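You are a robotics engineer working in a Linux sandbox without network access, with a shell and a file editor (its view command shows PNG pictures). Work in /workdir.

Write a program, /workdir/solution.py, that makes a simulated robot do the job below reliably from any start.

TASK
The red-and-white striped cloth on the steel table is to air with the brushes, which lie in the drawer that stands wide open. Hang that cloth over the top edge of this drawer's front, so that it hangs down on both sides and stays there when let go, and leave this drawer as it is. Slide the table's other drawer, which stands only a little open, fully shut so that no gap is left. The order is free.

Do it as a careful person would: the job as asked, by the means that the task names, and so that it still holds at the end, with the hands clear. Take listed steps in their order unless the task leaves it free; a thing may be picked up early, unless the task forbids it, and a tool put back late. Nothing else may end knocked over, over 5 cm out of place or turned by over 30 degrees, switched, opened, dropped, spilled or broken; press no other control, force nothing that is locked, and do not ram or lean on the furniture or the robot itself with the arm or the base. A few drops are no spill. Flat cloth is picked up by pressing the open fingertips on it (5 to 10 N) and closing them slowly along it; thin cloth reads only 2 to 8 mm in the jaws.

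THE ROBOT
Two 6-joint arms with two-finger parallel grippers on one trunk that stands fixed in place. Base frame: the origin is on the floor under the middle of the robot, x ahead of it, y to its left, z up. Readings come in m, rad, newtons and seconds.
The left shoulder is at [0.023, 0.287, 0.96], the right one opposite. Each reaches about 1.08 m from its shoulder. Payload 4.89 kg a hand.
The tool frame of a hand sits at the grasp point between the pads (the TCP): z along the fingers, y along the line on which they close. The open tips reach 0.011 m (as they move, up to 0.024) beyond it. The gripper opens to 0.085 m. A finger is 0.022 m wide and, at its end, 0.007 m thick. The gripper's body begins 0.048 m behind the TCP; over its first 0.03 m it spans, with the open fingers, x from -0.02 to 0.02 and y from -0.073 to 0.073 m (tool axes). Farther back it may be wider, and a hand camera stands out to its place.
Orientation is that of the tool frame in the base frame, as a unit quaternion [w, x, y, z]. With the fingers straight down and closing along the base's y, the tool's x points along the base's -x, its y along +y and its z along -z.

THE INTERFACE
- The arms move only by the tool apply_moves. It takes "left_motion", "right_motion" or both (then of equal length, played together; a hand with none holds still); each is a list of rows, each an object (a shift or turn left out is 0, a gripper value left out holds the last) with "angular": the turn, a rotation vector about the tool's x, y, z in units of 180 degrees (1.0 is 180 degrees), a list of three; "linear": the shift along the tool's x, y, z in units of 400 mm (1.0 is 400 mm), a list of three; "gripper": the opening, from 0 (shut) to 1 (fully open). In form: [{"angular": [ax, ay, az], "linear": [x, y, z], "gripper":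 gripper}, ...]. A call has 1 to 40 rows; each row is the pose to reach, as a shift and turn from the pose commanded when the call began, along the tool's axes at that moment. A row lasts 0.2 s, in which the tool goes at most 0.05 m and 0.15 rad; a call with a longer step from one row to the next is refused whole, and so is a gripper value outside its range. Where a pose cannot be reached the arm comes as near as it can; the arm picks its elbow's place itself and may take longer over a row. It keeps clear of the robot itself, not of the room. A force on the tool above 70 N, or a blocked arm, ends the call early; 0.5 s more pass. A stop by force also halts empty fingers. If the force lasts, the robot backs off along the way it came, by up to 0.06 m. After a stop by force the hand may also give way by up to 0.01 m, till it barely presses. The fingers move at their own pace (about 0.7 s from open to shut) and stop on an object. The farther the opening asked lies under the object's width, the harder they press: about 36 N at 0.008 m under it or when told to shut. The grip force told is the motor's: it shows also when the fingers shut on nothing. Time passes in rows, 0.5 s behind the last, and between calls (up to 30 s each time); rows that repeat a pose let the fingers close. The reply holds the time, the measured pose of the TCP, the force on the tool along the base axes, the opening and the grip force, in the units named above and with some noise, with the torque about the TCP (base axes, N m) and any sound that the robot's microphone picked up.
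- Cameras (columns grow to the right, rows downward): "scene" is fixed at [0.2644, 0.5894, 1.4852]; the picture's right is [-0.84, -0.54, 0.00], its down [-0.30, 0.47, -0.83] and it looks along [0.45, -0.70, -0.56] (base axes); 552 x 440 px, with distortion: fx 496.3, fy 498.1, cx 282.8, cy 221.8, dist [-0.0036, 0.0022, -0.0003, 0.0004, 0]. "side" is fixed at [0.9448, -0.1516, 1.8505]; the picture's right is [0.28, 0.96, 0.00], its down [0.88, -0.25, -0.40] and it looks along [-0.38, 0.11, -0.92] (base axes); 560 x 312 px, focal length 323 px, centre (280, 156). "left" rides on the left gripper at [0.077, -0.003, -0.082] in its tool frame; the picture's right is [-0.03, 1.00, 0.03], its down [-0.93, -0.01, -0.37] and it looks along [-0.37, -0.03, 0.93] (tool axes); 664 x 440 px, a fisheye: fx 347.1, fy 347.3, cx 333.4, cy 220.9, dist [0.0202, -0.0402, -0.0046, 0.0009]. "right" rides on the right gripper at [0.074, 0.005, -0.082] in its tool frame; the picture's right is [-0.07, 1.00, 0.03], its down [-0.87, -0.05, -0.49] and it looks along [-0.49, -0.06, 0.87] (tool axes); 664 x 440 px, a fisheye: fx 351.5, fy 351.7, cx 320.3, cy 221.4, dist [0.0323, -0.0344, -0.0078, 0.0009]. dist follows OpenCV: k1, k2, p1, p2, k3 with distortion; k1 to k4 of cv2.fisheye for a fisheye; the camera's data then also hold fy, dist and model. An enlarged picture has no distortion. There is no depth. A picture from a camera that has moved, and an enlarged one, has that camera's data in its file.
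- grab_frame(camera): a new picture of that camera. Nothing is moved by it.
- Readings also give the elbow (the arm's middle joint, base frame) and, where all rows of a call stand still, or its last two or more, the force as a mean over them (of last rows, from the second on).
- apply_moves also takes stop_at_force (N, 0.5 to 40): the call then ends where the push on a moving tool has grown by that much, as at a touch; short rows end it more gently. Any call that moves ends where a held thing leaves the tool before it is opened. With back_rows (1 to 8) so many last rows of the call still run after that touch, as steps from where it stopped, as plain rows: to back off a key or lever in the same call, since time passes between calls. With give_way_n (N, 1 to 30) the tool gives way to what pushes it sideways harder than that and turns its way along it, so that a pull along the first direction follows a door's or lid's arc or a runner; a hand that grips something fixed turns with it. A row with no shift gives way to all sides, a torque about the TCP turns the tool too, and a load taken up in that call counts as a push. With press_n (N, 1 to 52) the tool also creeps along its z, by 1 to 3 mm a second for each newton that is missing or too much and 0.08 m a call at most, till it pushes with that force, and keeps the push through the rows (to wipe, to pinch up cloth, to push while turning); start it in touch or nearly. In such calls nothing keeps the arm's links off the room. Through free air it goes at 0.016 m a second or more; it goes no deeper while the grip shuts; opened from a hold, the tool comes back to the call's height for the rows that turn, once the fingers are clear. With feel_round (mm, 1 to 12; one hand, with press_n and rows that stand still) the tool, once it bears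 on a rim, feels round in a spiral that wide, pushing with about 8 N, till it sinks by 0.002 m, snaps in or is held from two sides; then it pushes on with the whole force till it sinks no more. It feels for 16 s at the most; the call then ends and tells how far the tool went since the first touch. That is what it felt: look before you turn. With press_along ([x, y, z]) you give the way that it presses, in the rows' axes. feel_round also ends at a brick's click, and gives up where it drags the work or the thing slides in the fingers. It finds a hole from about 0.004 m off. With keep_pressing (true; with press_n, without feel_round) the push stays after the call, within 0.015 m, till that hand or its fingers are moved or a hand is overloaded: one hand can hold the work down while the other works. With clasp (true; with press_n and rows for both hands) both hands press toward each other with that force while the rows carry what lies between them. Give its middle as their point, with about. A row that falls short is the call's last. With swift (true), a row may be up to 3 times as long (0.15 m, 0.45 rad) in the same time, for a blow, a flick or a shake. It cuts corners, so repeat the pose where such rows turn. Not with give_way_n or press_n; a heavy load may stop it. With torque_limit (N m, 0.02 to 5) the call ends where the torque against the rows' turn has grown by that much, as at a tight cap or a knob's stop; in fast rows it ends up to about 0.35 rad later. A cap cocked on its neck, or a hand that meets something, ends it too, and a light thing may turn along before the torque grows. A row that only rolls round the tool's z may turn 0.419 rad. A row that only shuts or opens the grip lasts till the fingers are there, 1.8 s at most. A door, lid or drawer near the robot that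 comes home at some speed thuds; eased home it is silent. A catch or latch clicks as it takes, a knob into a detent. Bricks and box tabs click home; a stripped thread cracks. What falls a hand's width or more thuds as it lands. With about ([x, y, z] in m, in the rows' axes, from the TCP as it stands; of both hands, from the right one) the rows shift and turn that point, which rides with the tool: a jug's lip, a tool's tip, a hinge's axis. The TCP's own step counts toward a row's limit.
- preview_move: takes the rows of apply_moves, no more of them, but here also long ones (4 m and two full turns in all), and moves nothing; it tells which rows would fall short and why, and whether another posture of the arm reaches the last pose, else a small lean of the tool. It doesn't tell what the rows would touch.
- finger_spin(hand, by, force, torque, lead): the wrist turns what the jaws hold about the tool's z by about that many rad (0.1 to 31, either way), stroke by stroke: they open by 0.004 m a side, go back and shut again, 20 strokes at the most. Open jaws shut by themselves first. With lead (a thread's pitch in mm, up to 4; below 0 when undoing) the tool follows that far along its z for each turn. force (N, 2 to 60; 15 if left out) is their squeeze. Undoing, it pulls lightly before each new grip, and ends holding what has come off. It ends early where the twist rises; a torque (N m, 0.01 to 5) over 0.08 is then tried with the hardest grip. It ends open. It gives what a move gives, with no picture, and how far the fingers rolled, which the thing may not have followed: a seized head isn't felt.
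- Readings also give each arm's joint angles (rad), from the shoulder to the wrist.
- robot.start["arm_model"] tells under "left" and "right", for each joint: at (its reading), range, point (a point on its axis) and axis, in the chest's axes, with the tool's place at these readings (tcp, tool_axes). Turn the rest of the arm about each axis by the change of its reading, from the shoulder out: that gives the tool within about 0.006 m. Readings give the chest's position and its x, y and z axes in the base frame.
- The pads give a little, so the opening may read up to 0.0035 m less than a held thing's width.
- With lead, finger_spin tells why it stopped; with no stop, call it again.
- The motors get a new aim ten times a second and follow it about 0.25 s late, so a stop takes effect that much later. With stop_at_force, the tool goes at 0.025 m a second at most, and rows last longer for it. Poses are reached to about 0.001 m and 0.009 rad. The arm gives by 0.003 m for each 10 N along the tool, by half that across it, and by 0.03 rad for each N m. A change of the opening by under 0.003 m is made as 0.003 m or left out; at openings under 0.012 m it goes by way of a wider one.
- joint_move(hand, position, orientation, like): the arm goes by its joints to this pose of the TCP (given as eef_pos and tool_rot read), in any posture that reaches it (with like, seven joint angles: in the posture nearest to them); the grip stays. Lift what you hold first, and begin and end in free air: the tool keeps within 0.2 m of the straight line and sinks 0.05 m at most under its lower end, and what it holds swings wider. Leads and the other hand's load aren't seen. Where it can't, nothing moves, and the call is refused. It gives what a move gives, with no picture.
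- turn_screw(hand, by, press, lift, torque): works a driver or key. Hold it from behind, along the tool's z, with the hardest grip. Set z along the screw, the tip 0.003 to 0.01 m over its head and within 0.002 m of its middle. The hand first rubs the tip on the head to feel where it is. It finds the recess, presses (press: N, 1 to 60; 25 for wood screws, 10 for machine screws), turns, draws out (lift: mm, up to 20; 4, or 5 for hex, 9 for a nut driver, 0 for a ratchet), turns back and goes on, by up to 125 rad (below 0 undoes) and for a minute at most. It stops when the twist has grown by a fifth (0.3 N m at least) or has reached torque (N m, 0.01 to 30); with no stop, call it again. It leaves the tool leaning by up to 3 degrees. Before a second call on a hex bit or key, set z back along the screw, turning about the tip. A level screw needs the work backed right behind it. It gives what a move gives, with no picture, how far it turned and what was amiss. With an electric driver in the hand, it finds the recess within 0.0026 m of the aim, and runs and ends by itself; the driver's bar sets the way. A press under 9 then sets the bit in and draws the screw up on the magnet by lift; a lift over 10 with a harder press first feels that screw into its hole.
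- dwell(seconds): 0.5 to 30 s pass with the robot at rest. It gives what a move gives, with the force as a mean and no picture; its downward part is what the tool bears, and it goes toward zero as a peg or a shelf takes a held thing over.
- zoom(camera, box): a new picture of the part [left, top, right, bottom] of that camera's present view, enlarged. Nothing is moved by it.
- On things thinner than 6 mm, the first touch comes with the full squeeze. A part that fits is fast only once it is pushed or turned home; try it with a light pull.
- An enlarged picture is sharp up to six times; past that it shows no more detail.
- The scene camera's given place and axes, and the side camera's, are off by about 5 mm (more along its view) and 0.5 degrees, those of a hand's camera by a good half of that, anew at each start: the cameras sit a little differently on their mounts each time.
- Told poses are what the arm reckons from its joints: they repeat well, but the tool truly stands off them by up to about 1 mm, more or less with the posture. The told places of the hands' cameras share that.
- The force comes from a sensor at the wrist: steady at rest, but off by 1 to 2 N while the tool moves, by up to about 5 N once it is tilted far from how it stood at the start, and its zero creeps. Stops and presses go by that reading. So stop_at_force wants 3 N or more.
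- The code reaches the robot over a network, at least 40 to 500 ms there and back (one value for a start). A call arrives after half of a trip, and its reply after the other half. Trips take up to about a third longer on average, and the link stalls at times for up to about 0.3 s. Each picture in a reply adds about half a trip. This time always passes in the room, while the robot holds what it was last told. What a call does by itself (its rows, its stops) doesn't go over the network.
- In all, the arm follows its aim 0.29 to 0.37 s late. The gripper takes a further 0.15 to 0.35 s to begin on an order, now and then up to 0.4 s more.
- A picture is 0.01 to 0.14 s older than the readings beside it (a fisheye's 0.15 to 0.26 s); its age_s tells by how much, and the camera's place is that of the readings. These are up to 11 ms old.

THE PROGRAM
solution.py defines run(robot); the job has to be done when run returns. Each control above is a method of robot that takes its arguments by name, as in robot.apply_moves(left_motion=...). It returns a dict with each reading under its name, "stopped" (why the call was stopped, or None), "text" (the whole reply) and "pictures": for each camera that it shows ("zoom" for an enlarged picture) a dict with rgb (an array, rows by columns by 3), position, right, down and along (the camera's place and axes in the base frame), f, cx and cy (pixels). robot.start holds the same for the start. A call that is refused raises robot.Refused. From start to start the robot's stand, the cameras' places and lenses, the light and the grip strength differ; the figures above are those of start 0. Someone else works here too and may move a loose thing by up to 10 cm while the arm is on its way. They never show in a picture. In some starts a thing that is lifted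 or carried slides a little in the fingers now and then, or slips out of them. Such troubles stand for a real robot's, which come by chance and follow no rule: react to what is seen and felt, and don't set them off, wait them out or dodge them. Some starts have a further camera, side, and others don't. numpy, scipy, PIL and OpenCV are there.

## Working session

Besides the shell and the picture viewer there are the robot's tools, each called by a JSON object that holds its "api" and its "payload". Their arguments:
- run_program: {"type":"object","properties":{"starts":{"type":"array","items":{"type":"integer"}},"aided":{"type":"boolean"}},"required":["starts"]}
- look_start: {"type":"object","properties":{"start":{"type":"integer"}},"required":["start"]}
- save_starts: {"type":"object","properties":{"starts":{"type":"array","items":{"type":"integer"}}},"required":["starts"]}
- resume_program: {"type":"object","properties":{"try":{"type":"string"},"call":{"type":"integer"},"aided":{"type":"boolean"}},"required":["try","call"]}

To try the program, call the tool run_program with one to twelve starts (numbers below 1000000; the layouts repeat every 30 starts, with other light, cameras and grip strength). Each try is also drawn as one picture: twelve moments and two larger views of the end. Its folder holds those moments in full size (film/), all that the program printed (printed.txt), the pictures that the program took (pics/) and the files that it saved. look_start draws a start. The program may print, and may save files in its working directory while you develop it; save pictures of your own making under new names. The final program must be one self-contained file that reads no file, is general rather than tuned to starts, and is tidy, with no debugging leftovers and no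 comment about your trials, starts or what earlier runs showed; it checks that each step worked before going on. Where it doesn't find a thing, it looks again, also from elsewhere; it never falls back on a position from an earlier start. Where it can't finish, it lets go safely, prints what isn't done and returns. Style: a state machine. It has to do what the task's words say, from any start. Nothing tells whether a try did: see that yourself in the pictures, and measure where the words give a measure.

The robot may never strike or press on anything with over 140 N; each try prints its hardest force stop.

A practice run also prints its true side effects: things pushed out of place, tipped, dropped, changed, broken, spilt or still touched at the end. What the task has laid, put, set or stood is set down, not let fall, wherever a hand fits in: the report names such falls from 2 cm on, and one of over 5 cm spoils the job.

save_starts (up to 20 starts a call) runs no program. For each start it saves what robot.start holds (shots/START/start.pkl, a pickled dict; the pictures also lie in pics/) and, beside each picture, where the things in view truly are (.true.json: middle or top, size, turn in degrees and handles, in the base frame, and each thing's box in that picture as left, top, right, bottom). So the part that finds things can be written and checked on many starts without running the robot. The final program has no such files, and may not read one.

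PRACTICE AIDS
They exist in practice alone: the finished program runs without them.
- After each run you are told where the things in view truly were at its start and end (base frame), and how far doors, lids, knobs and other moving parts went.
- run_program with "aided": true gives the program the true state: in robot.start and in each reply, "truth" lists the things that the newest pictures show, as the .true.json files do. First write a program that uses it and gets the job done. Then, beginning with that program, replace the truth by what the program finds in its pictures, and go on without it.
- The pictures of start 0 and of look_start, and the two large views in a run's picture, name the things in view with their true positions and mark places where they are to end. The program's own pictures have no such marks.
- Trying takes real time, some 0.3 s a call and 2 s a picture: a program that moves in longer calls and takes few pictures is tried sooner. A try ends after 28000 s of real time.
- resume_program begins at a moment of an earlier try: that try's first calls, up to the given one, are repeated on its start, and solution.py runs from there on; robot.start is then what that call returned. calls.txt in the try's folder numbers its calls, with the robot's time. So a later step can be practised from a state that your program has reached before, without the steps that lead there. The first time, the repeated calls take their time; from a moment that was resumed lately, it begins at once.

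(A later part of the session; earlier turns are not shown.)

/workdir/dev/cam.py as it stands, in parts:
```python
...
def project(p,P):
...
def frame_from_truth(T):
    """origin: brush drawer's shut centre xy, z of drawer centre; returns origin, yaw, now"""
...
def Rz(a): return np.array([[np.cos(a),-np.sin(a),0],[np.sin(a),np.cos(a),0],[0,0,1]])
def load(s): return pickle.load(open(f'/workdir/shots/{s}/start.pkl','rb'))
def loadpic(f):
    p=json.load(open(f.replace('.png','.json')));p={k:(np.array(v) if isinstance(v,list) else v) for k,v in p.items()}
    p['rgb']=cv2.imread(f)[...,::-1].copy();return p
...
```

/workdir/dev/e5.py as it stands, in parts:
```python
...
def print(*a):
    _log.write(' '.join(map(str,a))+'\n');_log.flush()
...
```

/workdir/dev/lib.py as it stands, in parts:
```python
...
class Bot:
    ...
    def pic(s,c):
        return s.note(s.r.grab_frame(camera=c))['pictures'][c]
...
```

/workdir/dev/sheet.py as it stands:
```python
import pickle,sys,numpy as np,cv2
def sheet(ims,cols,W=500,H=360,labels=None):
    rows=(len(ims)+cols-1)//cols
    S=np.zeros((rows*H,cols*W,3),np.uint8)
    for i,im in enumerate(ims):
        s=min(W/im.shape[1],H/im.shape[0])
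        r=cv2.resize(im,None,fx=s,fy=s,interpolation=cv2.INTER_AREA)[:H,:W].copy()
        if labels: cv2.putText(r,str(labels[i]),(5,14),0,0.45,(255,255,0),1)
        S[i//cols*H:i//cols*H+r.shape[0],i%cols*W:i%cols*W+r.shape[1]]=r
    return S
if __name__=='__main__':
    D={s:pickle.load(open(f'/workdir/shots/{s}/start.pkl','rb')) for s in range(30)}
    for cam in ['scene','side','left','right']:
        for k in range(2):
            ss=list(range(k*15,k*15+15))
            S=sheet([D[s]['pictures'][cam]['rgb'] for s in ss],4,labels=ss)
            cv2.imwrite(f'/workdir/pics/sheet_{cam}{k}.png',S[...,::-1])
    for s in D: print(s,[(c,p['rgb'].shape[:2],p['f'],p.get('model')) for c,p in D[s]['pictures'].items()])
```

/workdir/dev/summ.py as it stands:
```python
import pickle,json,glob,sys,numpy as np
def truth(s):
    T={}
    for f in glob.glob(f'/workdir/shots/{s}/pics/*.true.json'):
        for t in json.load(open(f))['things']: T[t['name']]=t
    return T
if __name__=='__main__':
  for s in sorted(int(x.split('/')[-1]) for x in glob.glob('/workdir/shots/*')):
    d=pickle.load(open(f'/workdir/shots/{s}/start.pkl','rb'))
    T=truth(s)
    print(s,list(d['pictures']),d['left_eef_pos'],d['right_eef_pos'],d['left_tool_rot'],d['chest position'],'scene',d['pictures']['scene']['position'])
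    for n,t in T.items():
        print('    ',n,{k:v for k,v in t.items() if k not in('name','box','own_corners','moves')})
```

```bash
cd /workdir; ls; ls dev; cat dev/lib.py; cat dev/e4.py; cat dev/cam.py; cat dev/build.py; nproc
```

```text
dev
pics
runs
shots
solution.py
start0
build.py
cam.py
dims.py
dims2.py
e1.py
e2.py
e3.py
e4.py
e5.py
lib.py
mont.py
sheet.py
summ.py
sweep.py
import numpy as np, cv2, pickle
from scipy.spatial.transform import Rotation as Rot
def Rz(a): return Rot.from_rotvec([0,0,a]).as_matrix()
def hand_axes(yaw,lean=0.0,roll=0.0):
    return Rz(yaw)@Rot.from_rotvec([0,np.pi-lean,0]).as_matrix()@Rz(roll)
class Bot:
    def __init__(s,robot):
        s.r=robot;s.last=robot.start;s.truth={}
        s.note(robot.start)
        if 'brush drawer' not in s.truth:
            s.o=np.zeros(3);s.R=np.eye(3);p,R=s.pose('left');s.go('left',[(p+[0.05,0.1,-0.05],R)]);s.pic('left');s.pic('scene');s.pic('side')
        o,yaw,now=frame_from_truth(s.truth);s.green=o+Rz(yaw)@[0.18,0.233,0];l=s.last;s.note(robot.start);s.last=l;s.o=o;s.R=Rz(yaw)
    def note(s,rep):
        if 'left_eef_pos' in rep: s.last=rep
        tr=rep.get('truth')
        if tr:
            for t in (tr['things'] if isinstance(tr,dict) else tr): 
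                if t['name']=='glass cloth':
                    s.truth.setdefault('all',[]).append(t)
                    if hasattr(s,'green') and np.linalg.norm(np.array(t['centre'])-s.green)<0.04: continue
                s.truth[t['name']]=t
        return rep
    def pose(s,h):
        q=s.last[h+'_tool_rot'];return np.array(s.last[h+'_eef_pos']),Rot.from_quat([q[1],q[2],q[3],q[0]]).as_matrix()
    def rows(s,h,way,step=0.04,turn=0.13,grip=None):
        p0,R0=s.pose(h);p,R=p0,R0;out=[]
        for q,Q in way:
            q=np.array(q,float);Q=R if Q is None else Q
            w=Rot.from_matrix(R.T@Q).as_rotvec()
            n=int(max(1,np.ceil(np.linalg.norm(q-p)/step),np.ceil(np.linalg.norm(w)/turn)))
            for i in range(1,n+1):
                pi=p+(q-p)*i/n;Ri=R@Rot.from_rotvec(w*i/n).as_matrix()
                row={'linear':(R0.T@(pi-p0)/0.4).tolist(),'angular':(Rot.from_matrix(R0.T@Ri).as_rotvec()/np.pi).tolist()}
                if grip is not None: row['gripper']=grip
                out.append(row)
            p,R=q,Q
        return out
    def go(s,h,way,step=0.04,turn=0.13,grip=None,**kw):
        rows=s.rows(h,way,step,turn,grip)
        assert len(rows)<=40,len(rows)
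        return s.raw(h,rows,**kw)
    def raw(s,h,rows,**kw):
        rep=s.note(s.r.apply_moves(**{h+'_motion':rows},**kw))
        print(f"t={rep['t']:.1f}",h,len(rows),np.round((rep[h+'_eef_pos']-s.o)@s.R,4),'F',rep[h+'_contact_force'],'op',rep[h+'_opening'],rep.get('heard',''),(rep['stopped'] or '')[:70])
        return rep
    def pic(s,c):
        return s.note(s.r.grab_frame(camera=c))['pictures'][c]
def frame_from_truth(T):
    a,b=T['brush drawer'],T['towel drawer']
    d=np.array(a['centre'])-np.array(b['centre'])
    du=-(a['now']-b['now'])
    yaw=np.arctan2(d[1],d[0])-np.arctan2(0.5,du)
    u=np.array([np.cos(yaw),np.sin(yaw),0]);v=np.array([-u[1],u[0],0])
    o=(np.array(a['centre'])+u*a['now']+np.array(b['centre'])+u*b['now']+0.5*v)/2
    o[2]=(o[2]+a['handles'][0][2]-0.0353)/2
    return o-0.17*u+[0,0,0.146],yaw,a['now']
def project(p,P):
    P=np.asarray(P,float)
    d=P-np.asarray(p['position'])
    x,y,z=d@np.asarray(p['right']),d@np.asarray(p['down']),d@np.asarray(p['along'])
    fx=p['f'];fy=p.get('fy',fx);m=p.get('model')
    if m=='fisheye':
        r=np.hypot(x,y)+1e-12;t=np.arctan2(r,z);k=p['dist'];t2=t*t
        s=t*(1+t2*(k[0]+t2*(k[1]+t2*(k[2]+t2*k[3]))))/r
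        a,b=x*s,y*s;ok=t<1.25
    else:
        ok=z>0.01;z=np.where(ok,z,1);a,b=x/z,y/z
        if m=='radial':
            k1,k2,p1,p2,k3=p['dist'];r2=a*a+b*b;g=1+r2*(k1+r2*(k2+r2*k3));ok=ok&(r2<1.5)
            a,b=a*g+2*p1*a*b+p2*(r2+2*a*a),b*g+p1*(r2+2*b*b)+2*p2*a*b
    uv=np.stack([a*fx+p['cx'],b*fy+p['cy']],-1)
    return np.where(ok[...,None],uv,-1e4)

def plane(p,o,a,b,na,nb):
    A,B=np.meshgrid(np.arange(na),np.arange(nb));uv=project(p,o+A[...,None]*a+B[...,None]*b).astype(np.float32)
    return cv2.remap(p['rgb'],uv[...,0],uv[...,1],cv2.INTER_LINEAR)
_log=open('log.txt','w')
def print(*a):
    _log.write(' '.join(map(str,a))+'\n');_log.flush()
def run(robot):
    b=Bot(robot);al,op,dr,roll=0.02,0.07,-1,np.pi/2
    o,yaw,now=frame_from_truth(b.truth);R=Rz(yaw);W=lambda *p:o+R@np.array(p)
    pickle.dump((o,yaw,now),open('frame.pkl','wb'))
    ue=0.029-now;ze=-0.056;v=-0.085
    ims=[]
    def rep(tag,pic=True):
        if pic:
            ims.append(plane(b.pic('right'),W(ue-0.17,v,ze+0.30),R[:,0]*0.0016,np.array([0,0,-0.0016]),220,290))
            cv2.imwrite('strip.png',np.hstack(ims)[...,::-1])
        c=b.truth['glass cloth'];f=lambda P:np.round((np.array(P)-(W(ue,0,ze) if pic else o))@R,3).tolist()
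        print(tag,'cen',f(c['centre']),'own',f(c['own_corners']),c['lies_open'],'top',round(c['top_z']-o[2]-ze,3))
    def aim():
        c=b.truth['glass cloth'];C=np.array(c['corners']);cen=C.mean(0)
        near=C[np.argsort(C@R[:,0])[:2]].mean(0);ax=(cen-near);ax[2]=0;ax/=np.linalg.norm(ax)
        g=near+ax*al;g[2]=o[2]
        return g,hand_axes(np.arctan2(ax[1],ax[0]),0,roll)
    b.go('left',[(W(ue+0.07,0,0.17),hand_axes(yaw))]);b.pic('left')
    b.go('right',[(W(-0.17,-0.45,0.13),hand_axes(yaw,0.15))]);b.pic('right')
    Q=hand_axes(yaw,0.9)
    b.go('right',[(W(-0.17,-0.37,-0.03),Q),(W(-0.12,-0.37,-0.115),Q)],grip=0.0)
    b.go('right',[(W(-0.03,-0.37,-0.115),Q)],step=0.005,stop_at_force=40)
    b.go('right',[(W(0.012,-0.37,-0.115),Q)],step=0.00125,stop_at_force=12);print(b.truth['towel drawer']['now'])
    b.go('right',[(W(-0.10,-0.37,-0.10),Q),(W(-0.17,-0.45,0.13),hand_axes(yaw,0.15))],grip=1);b.pic('right')
    b.go('right',[(W(ue,-0.42,0.06),hand_axes(yaw+1.57,1.0))],grip=1)
    g,Q=aim()
    b.go('left',[(g+R@[-0.06,0,0.16],hand_axes(yaw,0.1))]);b.pic('left');rep('look1',False)
    for i in range(3):
        g,Q=aim()
        print(robot.preview_move(left_motion=b.rows('left',[(g+[0,0,0.06],Q),(g+[0,0,0.02],Q)]))['text'])
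        b.go('left',[(g+[0,0,0.06],Q)],grip=op/0.085);b.pic('left');rep('look2',False)
        if np.linalg.norm(aim()[0]-g)<0.005: break
    b.go('left',[(g+[0,0,0.03],Q)])
    b.go('left',[(g+[0,0,0.0],Q)],step=0.003,stop_at_force=4)
    r=b.raw('left',[{}]*3+[{'gripper':float(x)} for x in np.linspace(op/0.085,0,15)]+[{}]*3,press_n=7)
    b.pic('left');rep('pinched',False)
    Q=hand_axes(yaw,0,roll)
    def tip(u,z,lean=0):
        Q=hand_axes(yaw,lean,roll);return (W(ue+u,v,ze+z)-Q[:,2]*0.024,Q)
    b.go('left',[(g+R@[-0.03,0,0.12],None),(W(-0.06,v,0.22),Q),tip(-dr*0.06,0.25)],step=0.02)
    b.pic('left');rep('hang')
    r0=0.088
    b.go('left',[tip(-dr*0.05,r0+0.03),tip(0,r0)]+[tip(dr*(r0-0.012*a/2)*np.sin(a),(r0-0.012*a/2)*np.cos(a)) for a in np.radians([20,40,55,70,85,100,115])],step=0.015);rep('arc')
    b.raw('left',[{'gripper':0.3}]*3)
    p,Q2=b.pose('left')
    b.go('left',[(p+R@[-0.01,0,0.05],None),(p+[0,0,0.17],Q),(W(ue+0.06,v,ze+0.2),hand_axes(yaw))],step=0.03)
    b.raw('left',[{'gripper':1}])
    b.pic('left');rep('end')
import numpy as np,cv2,pickle,json,glob,sys
sys.path.insert(0,'/workdir/dev')
from summ import truth
def project(p,P):
    P=np.asarray(P,float)
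    d=P-np.asarray(p['position'])
    x,y,z=d@np.asarray(p['right']),d@np.asarray(p['down']),d@np.asarray(p['along'])
    fx=p['f'];fy=p.get('fy',fx);m=p.get('model')
    if m=='fisheye':
        r=np.hypot(x,y)+1e-12;t=np.arctan2(r,z);k=p['dist'];t2=t*t
        s=t*(1+t2*(k[0]+t2*(k[1]+t2*(k[2]+t2*k[3]))))/r
        a,b=x*s,y*s;ok=t<1.25
    else:
        ok=z>0.01;z=np.where(ok,z,1);a,b=x/z,y/z
        if m=='radial':
            k1,k2,p1,p2,k3=p['dist'];r2=a*a+b*b;g=1+r2*(k1+r2*(k2+r2*k3));ok=ok&(r2<1.5)
            a,b=a*g+2*p1*a*b+p2*(r2+2*a*a),b*g+p1*(r2+2*b*b)+2*p2*a*b
    uv=np.stack([a*fx+p['cx'],b*fy+p['cy']],-1)
    return np.where(ok[...,None],uv,-1e4)
def frame_from_truth(T):
    """origin: brush drawer's shut centre xy, z of drawer centre; returns origin, yaw, now"""
    a,b=T['brush drawer'],T['towel drawer']
    d=np.array(a['centre'])-np.array(b['centre'])
    du=-(a['now']-b['now'])
    yaw=np.arctan2(d[1],d[0])-np.arctan2(0.5,du)
    u=np.array([np.cos(yaw),np.sin(yaw),0]);v=np.array([-u[1],u[0],0])
    o=(np.array(a['centre'])+u*a['now']+np.array(b['centre'])+u*b['now']+0.5*v)/2
    o[2]=(o[2]+a['handles'][0][2]-0.0353)/2
    return o,yaw,a['now']
def Rz(a): return np.array([[np.cos(a),-np.sin(a),0],[np.sin(a),np.cos(a),0],[0,0,1]])
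def load(s): return pickle.load(open(f'/workdir/shots/{s}/start.pkl','rb'))
def loadpic(f):
    p=json.load(open(f.replace('.png','.json')));p={k:(np.array(v) if isinstance(v,list) else v) for k,v in p.items()}
    p['rgb']=cv2.imread(f)[...,::-1].copy();return p
if __name__=='__main__':
    for s in range(30):
        T=truth(s)
        if 'brush drawer' not in T: continue
        o,yaw,now=frame_from_truth(T);R=Rz(yaw)
        f=lambda P:np.round((np.array(P)-o)@R,3)
        print(s,np.round(o,3),round(np.degrees(yaw),1),now,'cloth',f(T['glass cloth']['centre']),f(T['glass cloth']['own_corners'][0]),'brush',f(T['scrubbing brush']['centre'])+[now,0,0],round(T['scrubbing brush']['yaw']-np.degrees(yaw)))
import sys,pickle
K={tuple(pickle.load(open(f'/workdir/shots/{s}/start.pkl','rb'))['left_eef_pos']):s for s in range(30)}
open('/workdir/solution.py','w').write(open('/workdir/dev/lib.py').read()+f'KEY={K!r}\n'+'def which(robot): return min(KEY.items(),key=lambda kv:np.linalg.norm(np.array(kv[0])-robot.start["left_eef_pos"]))[1]\n'+open(sys.argv[1]).read())
2
```

```bash
cd /workdir; cat dev/summ.py dev/mont.py dev/dims2.py; ls runs; ls shots/0 shots/0/pics; cat shots/0/pics/000_left.true.json | head -80
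```

```text
import pickle,json,glob,sys,numpy as np
def truth(s):
    T={}
    for f in glob.glob(f'/workdir/shots/{s}/pics/*.true.json'):
        for t in json.load(open(f))['things']: T[t['name']]=t
    return T
if __name__=='__main__':
  for s in sorted(int(x.split('/')[-1]) for x in glob.glob('/workdir/shots/*')):
    d=pickle.load(open(f'/workdir/shots/{s}/start.pkl','rb'))
    T=truth(s)
    print(s,list(d['pictures']),d['left_eef_pos'],d['right_eef_pos'],d['left_tool_rot'],d['chest position'],'scene',d['pictures']['scene']['position'])
    for n,t in T.items():
        print('    ',n,{k:v for k,v in t.items() if k not in('name','box','own_corners','moves')})
import sys,cv2,glob
sys.path.insert(0,'/workdir/dev')
from sheet import sheet
cols=int(sys.argv[1]);W=int(sys.argv[2]);fs=sys.argv[3:]
S=sheet([cv2.imread(f) for f in fs],cols,W,int(W*0.665),labels=[f.split('/')[-3][-9:]+'/'+f.split('/')[-1][:-4] for f in fs])
cv2.imwrite('/workdir/pics/m.png',S)
from cam import *
D=[]
for r in glob.glob('/workdir/runs/009_*')+glob.glob('/workdir/runs/008_*'):
    o,yaw,now=pickle.load(open(r+'/frame.pkl','rb'))
    L=sorted(glob.glob(r+'/pics/*_left.png'));Rr=sorted(glob.glob(r+'/pics/*_right.png'))
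    for f,d2 in((L[0],.1),(L[1],.1),(L[2],0),(Rr[0],.1),(Rr[1],.1),(Rr[2],0),(Rr[3],0)):
        p=loadpic(f);g=cv2.GaussianBlur(np.log(p['rgb'].astype(np.float32).mean(2)+20),(0,0),0.8)
        m=np.hypot(cv2.Sobel(g,cv2.CV_32F,1,0),cv2.Sobel(g,cv2.CV_32F,0,1))/8
        p['m']=cv2.GaussianBlur(m/(m+0.05),(0,0),0.8);D.append((p,o,Rz(yaw),now,d2))
def run(fn,A,B,name):
    acc=0;n=0
    for p,o,R,now,d2 in D:
      for d,vc in((now,0),(d2,-.5)):
        a,b,t=np.meshgrid(A,B,np.linspace(0,1,9))
        P=fn(a,b,t,d)
        if P is None: continue
        P=np.stack(np.broadcast_arrays(*P),-1)+[0,vc,0]
        uv=project(p,P@R.T+o).astype(np.float32).reshape(len(B),-1,2)
        val=cv2.remap(p['m'],uv[...,0],uv[...,1],cv2.INTER_LINEAR,borderValue=0.2).reshape(a.shape).mean(-1)
        acc=acc+val;n+=1
    acc=acc/n
    from scipy.ndimage import maximum_filter
    pk=np.argwhere((acc==maximum_filter(acc,9)));pk=sorted(pk,key=lambda x:-acc[tuple(x)])[:3]
    print(name,[(round(A[j],3).item(),round(B[i],3).item(),round(float(acc[i,j]),2)) for i,j in pk])
ar=lambda a,b:np.arange(a,b,0.001)
run(lambda a,b,t,d:(a-d,(t-.5)*.36,b) if d else None,ar(0,.06),ar(-.08,-.03),'front top')
run(lambda a,b,t,d:(a-d,(t-.5)*.36,b),ar(0.01,.03),ar(-.23,-.18),'front bottom')
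for k in(-1,1):
  run(lambda a,b,t,d:(b-d,k*a,-.07-.12*t),ar(0.18,.23),ar(0.01,.03),'front side')
  run(lambda a,b,t,d:(0.05-d+t*(d-.06),k*a,b) if d>.2 else None,ar(0.17,.22),ar(-.1,-.04),'wall top')
  run(lambda a,b,t,d:(-d+t*.015,k*a,b),ar(0.06,.1),ar(-.13,-.09),'post')
run(lambda a,b,t,d:(a-d,(t-.5)*.12,b),ar(-.04,0),ar(-.13,-.09),'handle')
run(lambda a,b,t,d:(a,(t-.5)*.5,b),ar(-.02,.02),ar(-.07,.02),'table')
003_start22
004_start3
005_start14
005_start23
005_start29
005_start3
006_start14
006_start23
006_start3
006_start8
007_start0
007_start1
007_start10
007_start2
007_start20
007_start22
007_start28
007_start4
007_start5
007_start6
007_start7
007_start9
008_start22
009_start0
009_start1
009_start10
009_start11
009_start2
009_start20
009_start28
009_start4
009_start5
009_start6
009_start7
009_start9
010_start8
shots/0:
pics
start.pkl

shots/0/pics:
000_left.json
000_left.png
000_left.true.json
000_right.json
000_right.png
000_right.true.json
000_scene.json
000_scene.png
000_scene.true.json
000_side.json
000_side.png
000_side.true.json
{"time_s": 0.0, "things": [{"name": "towel drawer", "centre": [0.873, -0.381, 0.754], "handles": [[0.685, -0.378, 0.789]], "moves": "slides", "axis": [-1.0, 0.02, 0.0], "now": 0.1, "shut_open": [0.0, 0.336], "box": [-5, 238, 182, 342]}, {"name": "glass cloth", "centre": [0.982, 0.12, 0.902], "corners": [[1.116, 0.166, 0.902], [0.856, 0.198, 0.902], [0.848, 0.067, 0.902], [1.106, 0.037, 0.902]], "top_z": 0.909, "own_corners": [[0.856, 0.198, 0.902], [0.856, 0.192, 0.903], [1.114, 0.163, 0.903], [1.116, 0.166, 0.902]], "lies_open": 0.56, "box": [281, 391, 383, 475]}, {"name": "scrubbing brush", "centre": [0.667, 0.186, 0.754], "size": [0.163, 0.063, 0.084], "yaw": -91.0, "tilt": 0, "foot_top_z": [0.712, 0.796], "handles": [[0.667, 0.195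, 0.787]], "box": [316, 202, 426, 249]}, {"name": "brush drawer", "centre": [0.698, 0.122, 0.754], "handles": [[0.51, 0.125, 0.789]], "moves": "slides", "axis": [-1.0, 0.02, 0.0], "now": 0.2832, "shut_open": [0.0, 0.336], "box": [156, 126, 501, 345]}]}
```

```bash
cd /workdir; r=runs/009_start1/pics; ls $r; python dev/mont.py 3 600 $r/000_left.png $r/000_right.png $r/000_scene.png $r/002_left.png $r/004_right.png $r/011_right.png $r/015_left.png $r/019_left.png $r/024_left.png
```

```text
000_left.json
000_left.png
000_right.json
000_right.png
000_scene.json
000_scene.png
000_side.json
000_side.png
002_left.json
002_left.png
004_right.json
004_right.png
011_right.json
011_right.png
015_left.json
015_left.png
019_left.json
019_left.png
024_left.json
024_left.png
027_left.json
027_left.png
028_right.json
028_right.png
031_right.json
031_right.png
036_left.json
036_left.png
037_right.json
037_right.png
```

View /workdir/pics/m.png

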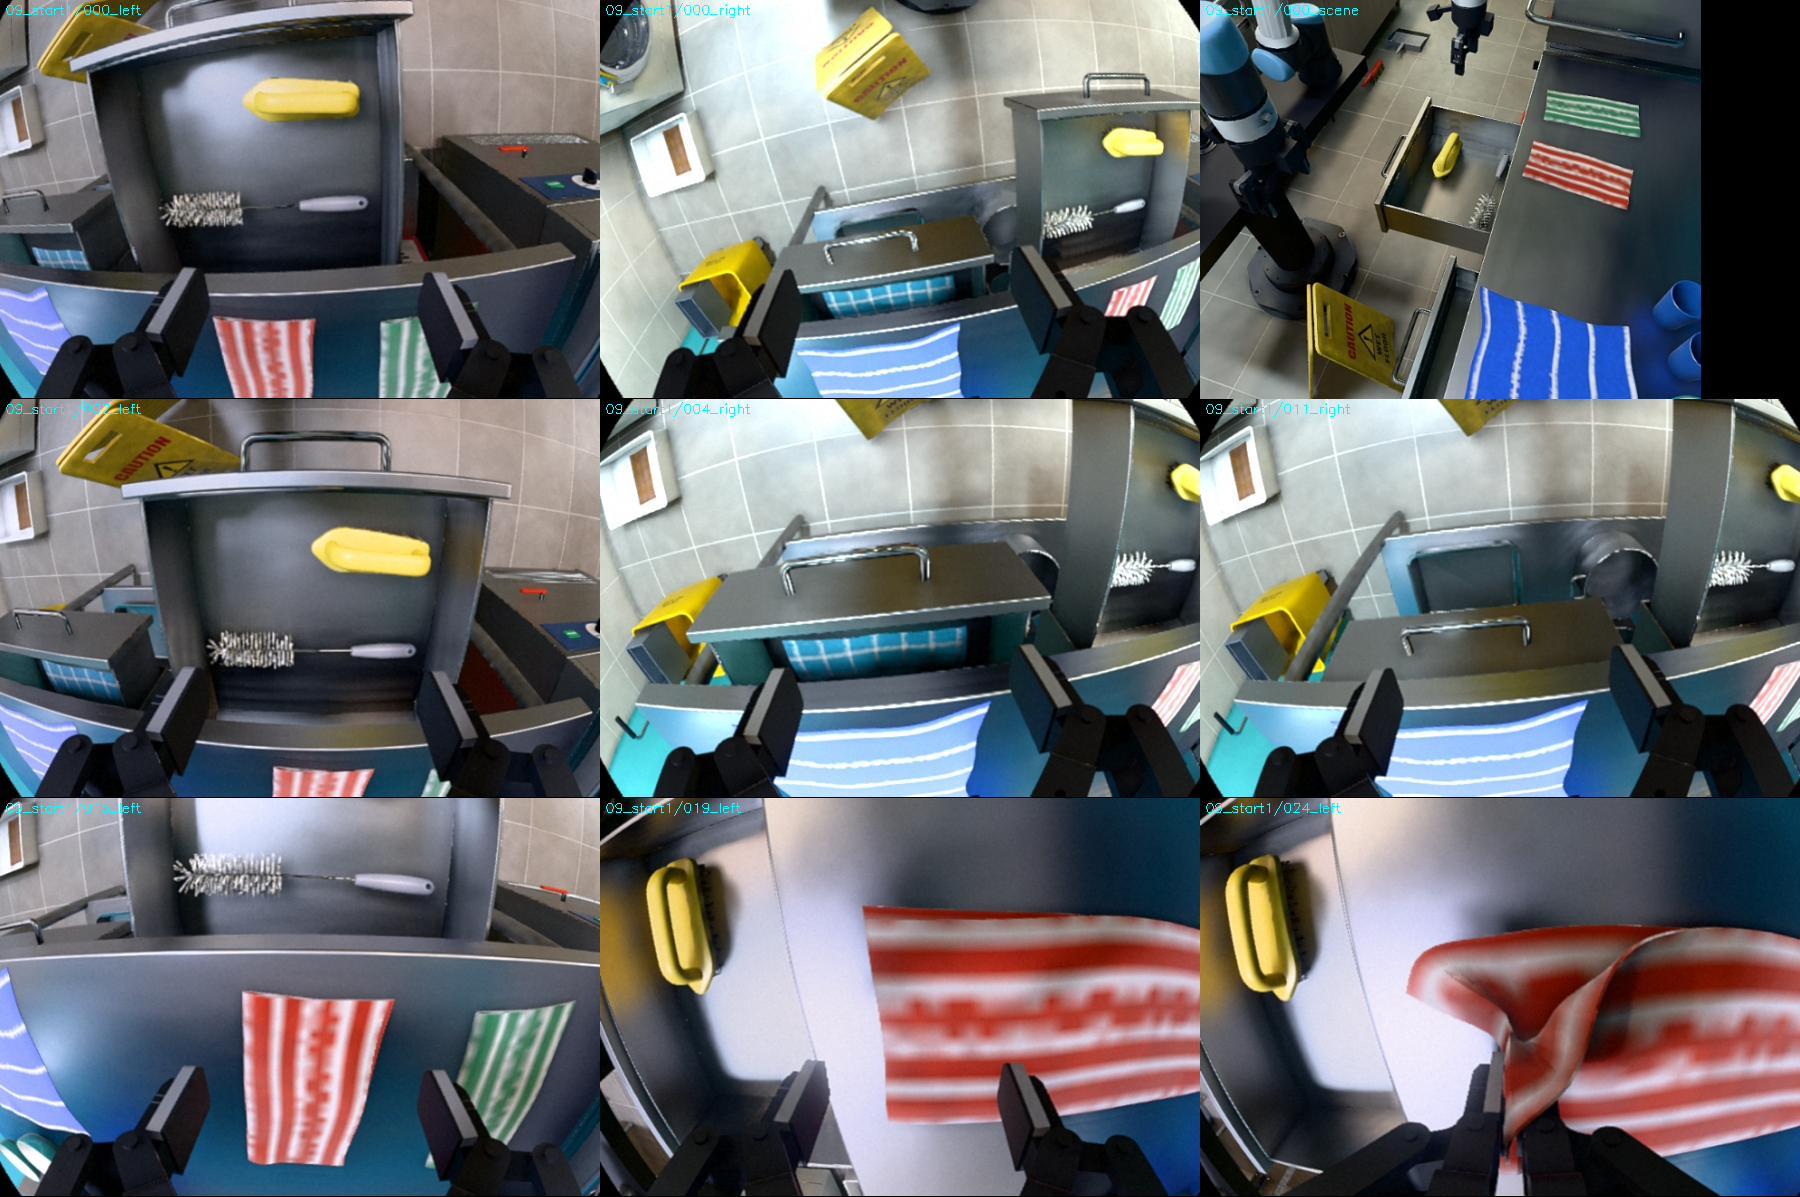

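```bash
cd /workdir; cat > dev/fit.py <<'EOF'
from cam import *
import time
from scipy import ndimage as ndi
HALF,N=2.0,1001
def sample(pic,image,P):
    uv=project(pic,P).astype(np.float32)
    return cv2.remap(image,uv[...,0],uv[...,1],cv2.INTER_LINEAR)
def plan_view(pic,yaw):
    t=np.linspace(-HALF,HALF,N);A,B=np.meshgrid(t,t,indexing='ij')
    P=np.asarray(pic['position'])+np.stack([A,B,-np.ones_like(A)],-1)@Rz(yaw).T
    g=np.log(pic['rgb'].astype(np.float32).mean(2)+20)
    both=sample(pic,np.dstack([g,np.ones_like(g)]),P)
    return both[...,0].copy(),cv2.erode((both[...,1]>0.999).astype(np.float32),np.ones((21,21)))
def blur(a,su,sv): return cv2.GaussianBlur(a,(0,0),sigmaX=sv,sigmaY=su)
def main_direction(pics):
    votes=np.zeros(900)
    for p in pics:
        g,ok=plan_view(p,0.0);g=blur(g,1.5,1.5)
        gu,gv=cv2.Scharr(g,-1,0,1)/32,cv2.Scharr(g,-1,1,0)/32
        a,b,e=blur(gu*gu-gv*gv,5,5),blur(2*gu*gv,5,5),blur(gu*gu+gv*gv,5,5)
        w=ok*(np.hypot(a,b)/(e+2e-5))**8
        votes+=np.bincount((np.degrees(np.arctan2(b,a))*5).round().astype(int).ravel()%900,w.ravel(),900)
    return np.radians(np.argmax(ndi.gaussian_filter1d(votes,7,mode='wrap'))/10)
def edge_volumes(pics,yaw,us,vs,zs):
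    step=us[1]-us[0]
    across,along=np.zeros((2,len(zs),len(us),len(vs)),np.float32)
    k=(N-1)/(2*HALF)
    for p in pics:
        g,ok=plan_view(p,yaw);c=np.asarray(p['position'])@Rz(yaw)
        s=max(1.0,0.6*step*k/max(c[2]-zs.mean(),0.3))
        maps=[]
        for im in (g,g.T):
            e=np.abs(np.gradient(blur(im,0.7,5),axis=0));e=e/(e+0.03)
            maps.append(blur(e,s,s)-blur(e,15+s,s))
        both=np.dstack([maps[0]*ok,maps[1].T*ok])
        for i,z in enumerate(zs):
            if c[2]-z<0.08: continue
            f=k/(c[2]-z)
            M=np.array([[f*step,0,f*(vs[0]-c[1])+HALF*k],[0,f*step,f*(us[0]-c[0])+HALF*k]])
            w=cv2.warpAffine(both,M,(len(vs),len(us)),flags=cv2.INTER_LINEAR|cv2.WARP_INVERSE_MAP)
            across[i]+=w[...,0];along[i]+=w[...,1]
    return across/len(pics),along/len(pics)
def fit_table(pics,yaw,lo,hi,step):
    us,vs,zs=[np.arange(a,b,step) for a,b in zip(lo,hi)]
    across,along=edge_volumes(pics,yaw,us,vs,zs)
    n=lambda x:int(round(x/step))
    def at(vol,u,v,z):
        out=np.zeros_like(vol);src=[];dst=[]
        for k,L in zip((n(z),n(u),n(v)),vol.shape):
            src.append(slice(max(k,0),L+min(k,0)));dst.append(slice(max(-k,0),L+min(-k,0)))
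        out[tuple(dst)]=vol[tuple(src)];return out
    wide=ndi.uniform_filter1d(across,n(0.42),axis=2,mode='constant')
    bar=ndi.uniform_filter1d(across,n(0.16),axis=2,mode='constant')
    side=ndi.uniform_filter1d(along,n(0.2),axis=1,mode='constant')
    front=at(wide,0.020,0,-0.053)+at(wide,0.038,0,-0.053)+0.5*at(wide,0.02,0,-0.204)+0.5*at(bar,-0.017,0,-0.112)
    box=front+at(side,0.14,0.195,-0.071)+at(side,0.14,-0.195,-0.071)
    rim=at(wide,0.003,0,-0.002)+at(wide,0.001,0,-0.045)
    def slide(vol,a,b): return at(ndi.maximum_filter1d(vol,n(b-a),axis=1),-(a+b)/2,0,0)
    own=rim+slide(box,0.2,0.36);other=rim+slide(front,0.0,0.18)
    best=None
    for sgn in(-1,1):
        total=own+at(other,0,sgn*0.5,0)
        i,j,k=np.unravel_index(np.argmax(total),total.shape)
        if best is None or total[i,j,k]>best[0]:
            def arg(vol,kk,a,b):
                d=np.arange(n(a),n(b)+1);x=vol[i,np.clip(j-d,0,None),np.clip(kk,0,len(vs)-1)];return d[np.argmax(x)]*step,x.max()
            best=(total[i,j,k],Rz(yaw)@[us[j],vs[k],zs[i]],yaw,sgn,arg(box,k,0.2,0.36),arg(front,k+n(sgn*0.5),0,0.18))
    return best
if __name__=='__main__':
  for s in map(int,sys.argv[1:]) if len(sys.argv)>1 else range(30):
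    T=truth(s)
    if 'brush drawer' not in T: continue
    o,yaw,now=frame_from_truth(T);o=o+Rz(yaw)@[-0.17,0,0.146]
    P=load(s)['pictures'];t=time.time()
    pics=[P['left'],P['right']]
    y=main_direction(pics)
    res=[fit_table(pics,c,(0.1,-1.0,0.5),(1.15,1.0,1.06),0.006) for c in(y,y-np.pi/2) if abs(c)<1.25]
    res.sort(key=lambda r:-r[0]);b=res[0]
    print(s,'yawerr %.2f'%np.degrees(b[2]-yaw),np.round((b[1]-o)@Rz(yaw),3),b[3],'d1 %.3f d2 %.3f'%(b[4][0]-now,b[5][0]-0.1),np.round([r[0] for r in res],2),np.round([b[4][1],b[5][1]],2),'%.1fs'%(time.time()-t))
EOF
cd dev; python fit.py
```

```text
0 yawerr -0.16 [-0.013 -0.002  0.014] -1 d1 -0.007 d2 -0.004 [2.28] [0.75 0.81] 1.6s
1 yawerr -0.08 [-0.    -0.004  0.   ] -1 d1 0.000 d2 -0.004 [2.44] [0.95 0.61] 1.3s
2 yawerr 0.49 [-0.014 -0.011  0.008] -1 d1 -0.012 d2 -0.010 [2.23] [0.98 0.57] 1.0s
3 yawerr 0.05 [ 0.02   0.02  -0.023] -1 d1 0.024 d2 0.008 [2.5] [0.78 0.73] 1.3s
4 yawerr 0.10 [ 0.024  0.013 -0.02 ] -1 d1 0.018 d2 0.008 [2.6] [0.88 0.66] 0.9s
5 yawerr 0.08 [ 0.02   0.037 -0.02 ] -1 d1 0.014 d2 0.002 [2.27] [0.74 0.58] 0.9s
6 yawerr -0.13 [-0.013  0.     0.011] -1 d1 -0.012 d2 -0.010 [1.95] [0.75 0.55] 0.9s
7 yawerr -0.13 [-0.004 -0.001  0.003] -1 d1 -0.006 d2 -0.004 [2.23] [0.92 0.65] 0.9s
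8 yawerr -0.30 [ 0.028  0.02  -0.035] -1 d1 0.030 d2 0.008 [2.19] [0.6  0.65] 0.9s
9 yawerr -0.25 [ 0.004 -0.004  0.001] -1 d1 0.000 d2 -0.004 [2.85] [1.22 0.66] 1.0s
10 yawerr 0.20 [-0.008  0.001  0.013] -1 d1 -0.012 d2 -0.004 [2.3] [0.85 0.72] 0.9s
11 yawerr 0.10 [-0.012  0.004  0.011] -1 d1 -0.012 d2 -0.004 [2.] [0.79 0.49] 0.9s
12 yawerr -0.11 [ 0.035  0.02  -0.036] -1 d1 0.030 d2 0.008 [2.27] [0.85 0.6 ] 0.8s
13 yawerr 0.27 [ 0.005 -0.002 -0.003] -1 d1 0.004 d2 0.002 [2.44] [0.81 0.71] 1.1s
14 yawerr 0.01 [-0.    -0.003 -0.001] -1 d1 0.000 d2 -0.004 [2.05] [0.72 0.58] 1.0s
17 yawerr -0.04 [-0.006  0.002  0.01 ] -1 d1 -0.003 d2 0.002 [2.2] [0.78 0.66] 0.9s
18 yawerr -0.02 [-0.005 -0.004  0.006] -1 d1 -0.006 d2 -0.004 [2.78] [0.9  0.83] 1.0s
19 yawerr 0.18 [ 0.026  0.016 -0.031] -1 d1 0.024 d2 0.008 [2.61] [0.81 0.69] 0.9s
20 yawerr 0.27 [ 0.002 -0.001 -0.001] -1 d1 0.000 d2 0.002 [2.16] [0.89 0.58] 0.9s
21 yawerr -0.41 [ 0.041  0.016 -0.039] -1 d1 0.040 d2 0.014 [1.84] [0.81 0.47] 1.0s
22 yawerr -0.00 [-0.001 -0.003 -0.002] -1 d1 -0.006 d2 -0.004 [1.64 1.02] [0.56 0.5 ] 1.6s
23 yawerr 0.04 [ 0.022  0.028 -0.04 ] -1 d1 0.024 d2 0.008 [1.72] [0.67 0.56] 0.9s
24 yawerr 0.22 [ 0.02   0.02  -0.015] -1 d1 0.012 d2 0.002 [2.6] [0.74 0.8 ] 0.8s
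25 yawerr -0.16 [ 0.042  0.014 -0.026] -1 d1 0.030 d2 0.008 [2.03] [0.85 0.41] 1.0s
27 yawerr 0.37 [-0.004  0.006 -0.004] -1 d1 -0.006 d2 -0.004 [1.84] [0.62 0.6 ] 1.1s
28 yawerr 0.15 [ 0.003 -0.002  0.   ] -1 d1 0.002 d2 0.002 [1.58 1.08] [0.53 0.46] 1.5s
29 yawerr 0.22 [0.002 0.    0.   ] -1 d1 0.000 d2 0.002 [3.1] [1.22 0.87] 0.9s
```

```bash
cd /workdir/dev; cat > fit2.py <<'EOF'
from fit import *
for s in range(30):
    T=truth(s)
    if 'brush drawer' not in T: continue
    o,yaw,now=frame_from_truth(T);o=o+Rz(yaw)@[-0.17,0,0.146]
    P=load(s)['pictures'];t=time.time()
    pics=list(P.values())
    y=main_direction(pics)
    res=[fit_table(pics,c,(0.1,-1.0,0.5),(1.15,1.0,1.06),0.006) for c in(y,y-np.pi/2) if abs(c)<1.25]
    res.sort(key=lambda r:-r[0]);b=res[0]
    print(s,len(pics),'yawerr %.2f'%np.degrees(b[2]-yaw),np.round((b[1]-o)@Rz(yaw),3),b[3],'d1 %.3f d2 %.3f'%(b[4][0]-now,b[5][0]-0.1),np.round([r[0] for r in res],2))
for r in sorted(glob.glob('/workdir/runs/009_*')+glob.glob('/workdir/runs/008_*')):
    o,yaw,now=pickle.load(open(r+'/frame.pkl','rb'))
    L=sorted(glob.glob(r+'/pics/*_left.png'));Rr=sorted(glob.glob(r+'/pics/*_right.png'))
    pics=[loadpic(f) for f in (L[0],L[1],L[2],Rr[0],Rr[1])]
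    y=main_direction(pics);y=y-np.pi/2*round((y-yaw)/(np.pi/2))
    c=o@Rz(y);t=time.time()
    b=fit_table(pics,y,c+[-0.45,-0.8,-0.27],c+[0.08,0.3,0.06],0.002)
    print(r[-8:],'yawerr %.2f'%np.degrees(b[2]-yaw),np.round((b[1]-o)@Rz(yaw),3),b[3],'d1 %.3f d2 %.3f'%(b[4][0]-now,b[5][0]-0.1),np.round(b[0],2),'%.1fs'%(time.time()-t))
EOF
python fit2.py
```

```text
0 4 yawerr -0.06 [-0.007 -0.006  0.008] -1 d1 -0.007 d2 -0.004 [2.47]
1 4 yawerr -0.28 [ 0.    -0.001  0.   ] -1 d1 0.000 d2 -0.004 [2.87]
2 4 yawerr 0.39 [-0.008 -0.006  0.008] -1 d1 -0.006 d2 -0.004 [2.56]
3 4 yawerr -0.05 [0.002 0.    0.001] -1 d1 0.006 d2 0.002 [2.6]
4 4 yawerr 0.10 [0.    0.001 0.004] -1 d1 -0.006 d2 -0.004 [1.96]
5 4 yawerr 0.08 [-0.004 -0.005  0.004] -1 d1 -0.004 d2 -0.004 [2.08]
6 4 yawerr 0.07 [ 0.004  0.027 -0.007] -1 d1 0.006 d2 0.002 [2.11]
7 4 yawerr -0.13 [ 0.002 -0.001 -0.003] -1 d1 0.000 d2 -0.004 [2.08]
8 4 yawerr -0.30 [ 0.01   0.02  -0.017] -1 d1 0.012 d2 0.002 [2.14]
9 4 yawerr -0.25 [ 0.022  0.014 -0.029] -1 d1 0.018 d2 0.002 [2.22]
10 4 yawerr 0.10 [ 0.01   0.005 -0.011] -1 d1 0.006 d2 0.002 [2.47]
11 4 yawerr 0.10 [ 0.    -0.002 -0.001] -1 d1 0.000 d2 0.002 [1.69]
12 4 yawerr -0.01 [-0.001 -0.003 -0.   ] -1 d1 0.000 d2 -0.004 [2.5]
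13 4 yawerr 0.27 [ 0.011  0.004 -0.009] -1 d1 0.010 d2 0.002 [2.12]
14 4 yawerr 0.01 [-0.    -0.003 -0.001] -1 d1 0.000 d2 -0.004 [2.21]
17 4 yawerr -0.04 [-0.    -0.004  0.004] -1 d1 0.003 d2 0.002 [2.41]
18 4 yawerr -0.02 [-0.005  0.002  0.006] -1 d1 -0.006 d2 -0.004 [2.35]
19 4 yawerr 0.18 [ 0.008 -0.002 -0.007] -1 d1 0.006 d2 0.002 [2.33]
20 4 yawerr 0.27 [ 0.002 -0.001 -0.001] -1 d1 0.000 d2 0.002 [2.21]
21 4 yawerr -0.31 [-0.001 -0.006  0.003] -1 d1 -0.002 d2 0.002 [1.73]
22 4 yawerr -0.10 [-0.001 -0.004  0.004] -1 d1 0.000 d2 0.002 [1.71 0.97]
23 4 yawerr -0.06 [-0.002 -0.003 -0.004] -1 d1 -0.006 d2 -0.004 [1.95]
24 4 yawerr 0.22 [-0.01  -0.004  0.009] -1 d1 -0.012 d2 -0.010 [2.31]
25 4 yawerr -0.16 [-0.006  0.002  0.01 ] -1 d1 -0.006 d2 0.002 [2.12]
27 4 yawerr 0.37 [-0.004  0.006 -0.004] -1 d1 -0.006 d2 -0.004 [2.05]
28 4 yawerr 0.15 [-0.009 -0.008 -0.006] -1 d1 -0.005 d2 -0.016 [1.49 1.01]
29 4 yawerr 0.42 [ 0.001 -0.003 -0.006] -1 d1 0.000 d2 0.002 [2.32]
_start22 yawerr -0.00 [-0.002  0.     0.   ] -1 d1 0.000 d2 -0.002 1.75 3.3s
9_start0 yawerr 0.04 [ 0.    -0.004 -0.002] -1 d1 0.003 d2 0.002 2.45 3.9s
9_start1 yawerr -0.08 [0. 0. 0.] -1 d1 0.000 d2 0.000 2.68 2.8s
_start10 yawerr 0.10 [ 0.004  0.    -0.004] -1 d1 0.002 d2 0.002 2.46 2.7s
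_start11 yawerr -0.10 [0.    0.002 0.   ] -1 d1 0.000 d2 0.000 2.17 3.4s
9_start2 yawerr 0.39 [-0.002 -0.006 -0.002] -1 d1 -0.002 d2 -0.002 2.34 3.0s
_start20 yawerr 0.27 [ 0.002  0.002 -0.004] -1 d1 0.002 d2 0.002 2.45 2.8s
_start28 yawerr 0.05 [0.002 0.004 0.   ] -1 d1 0.002 d2 0.002 2.09 2.8s
9_start4 yawerr 0.00 [ 0.006  0.    -0.002] -1 d1 0.002 d2 0.002 2.41 3.4s
9_start5 yawerr 0.08 [ 0.002  0.004 -0.006] -1 d1 0.002 d2 -0.002 2.36 3.3s
9_start6 yawerr -0.03 [ 0.     0.    -0.004] -1 d1 0.002 d2 -0.002 2.07 2.5s
9_start7 yawerr -0.13 [ 0.004 -0.002 -0.002] -1 d1 0.002 d2 0.002 2.4 2.5s
9_start9 yawerr -0.25 [ 0.006 -0.002 -0.002] -1 d1 0.002 d2 0.002 2.77 2.8s
```

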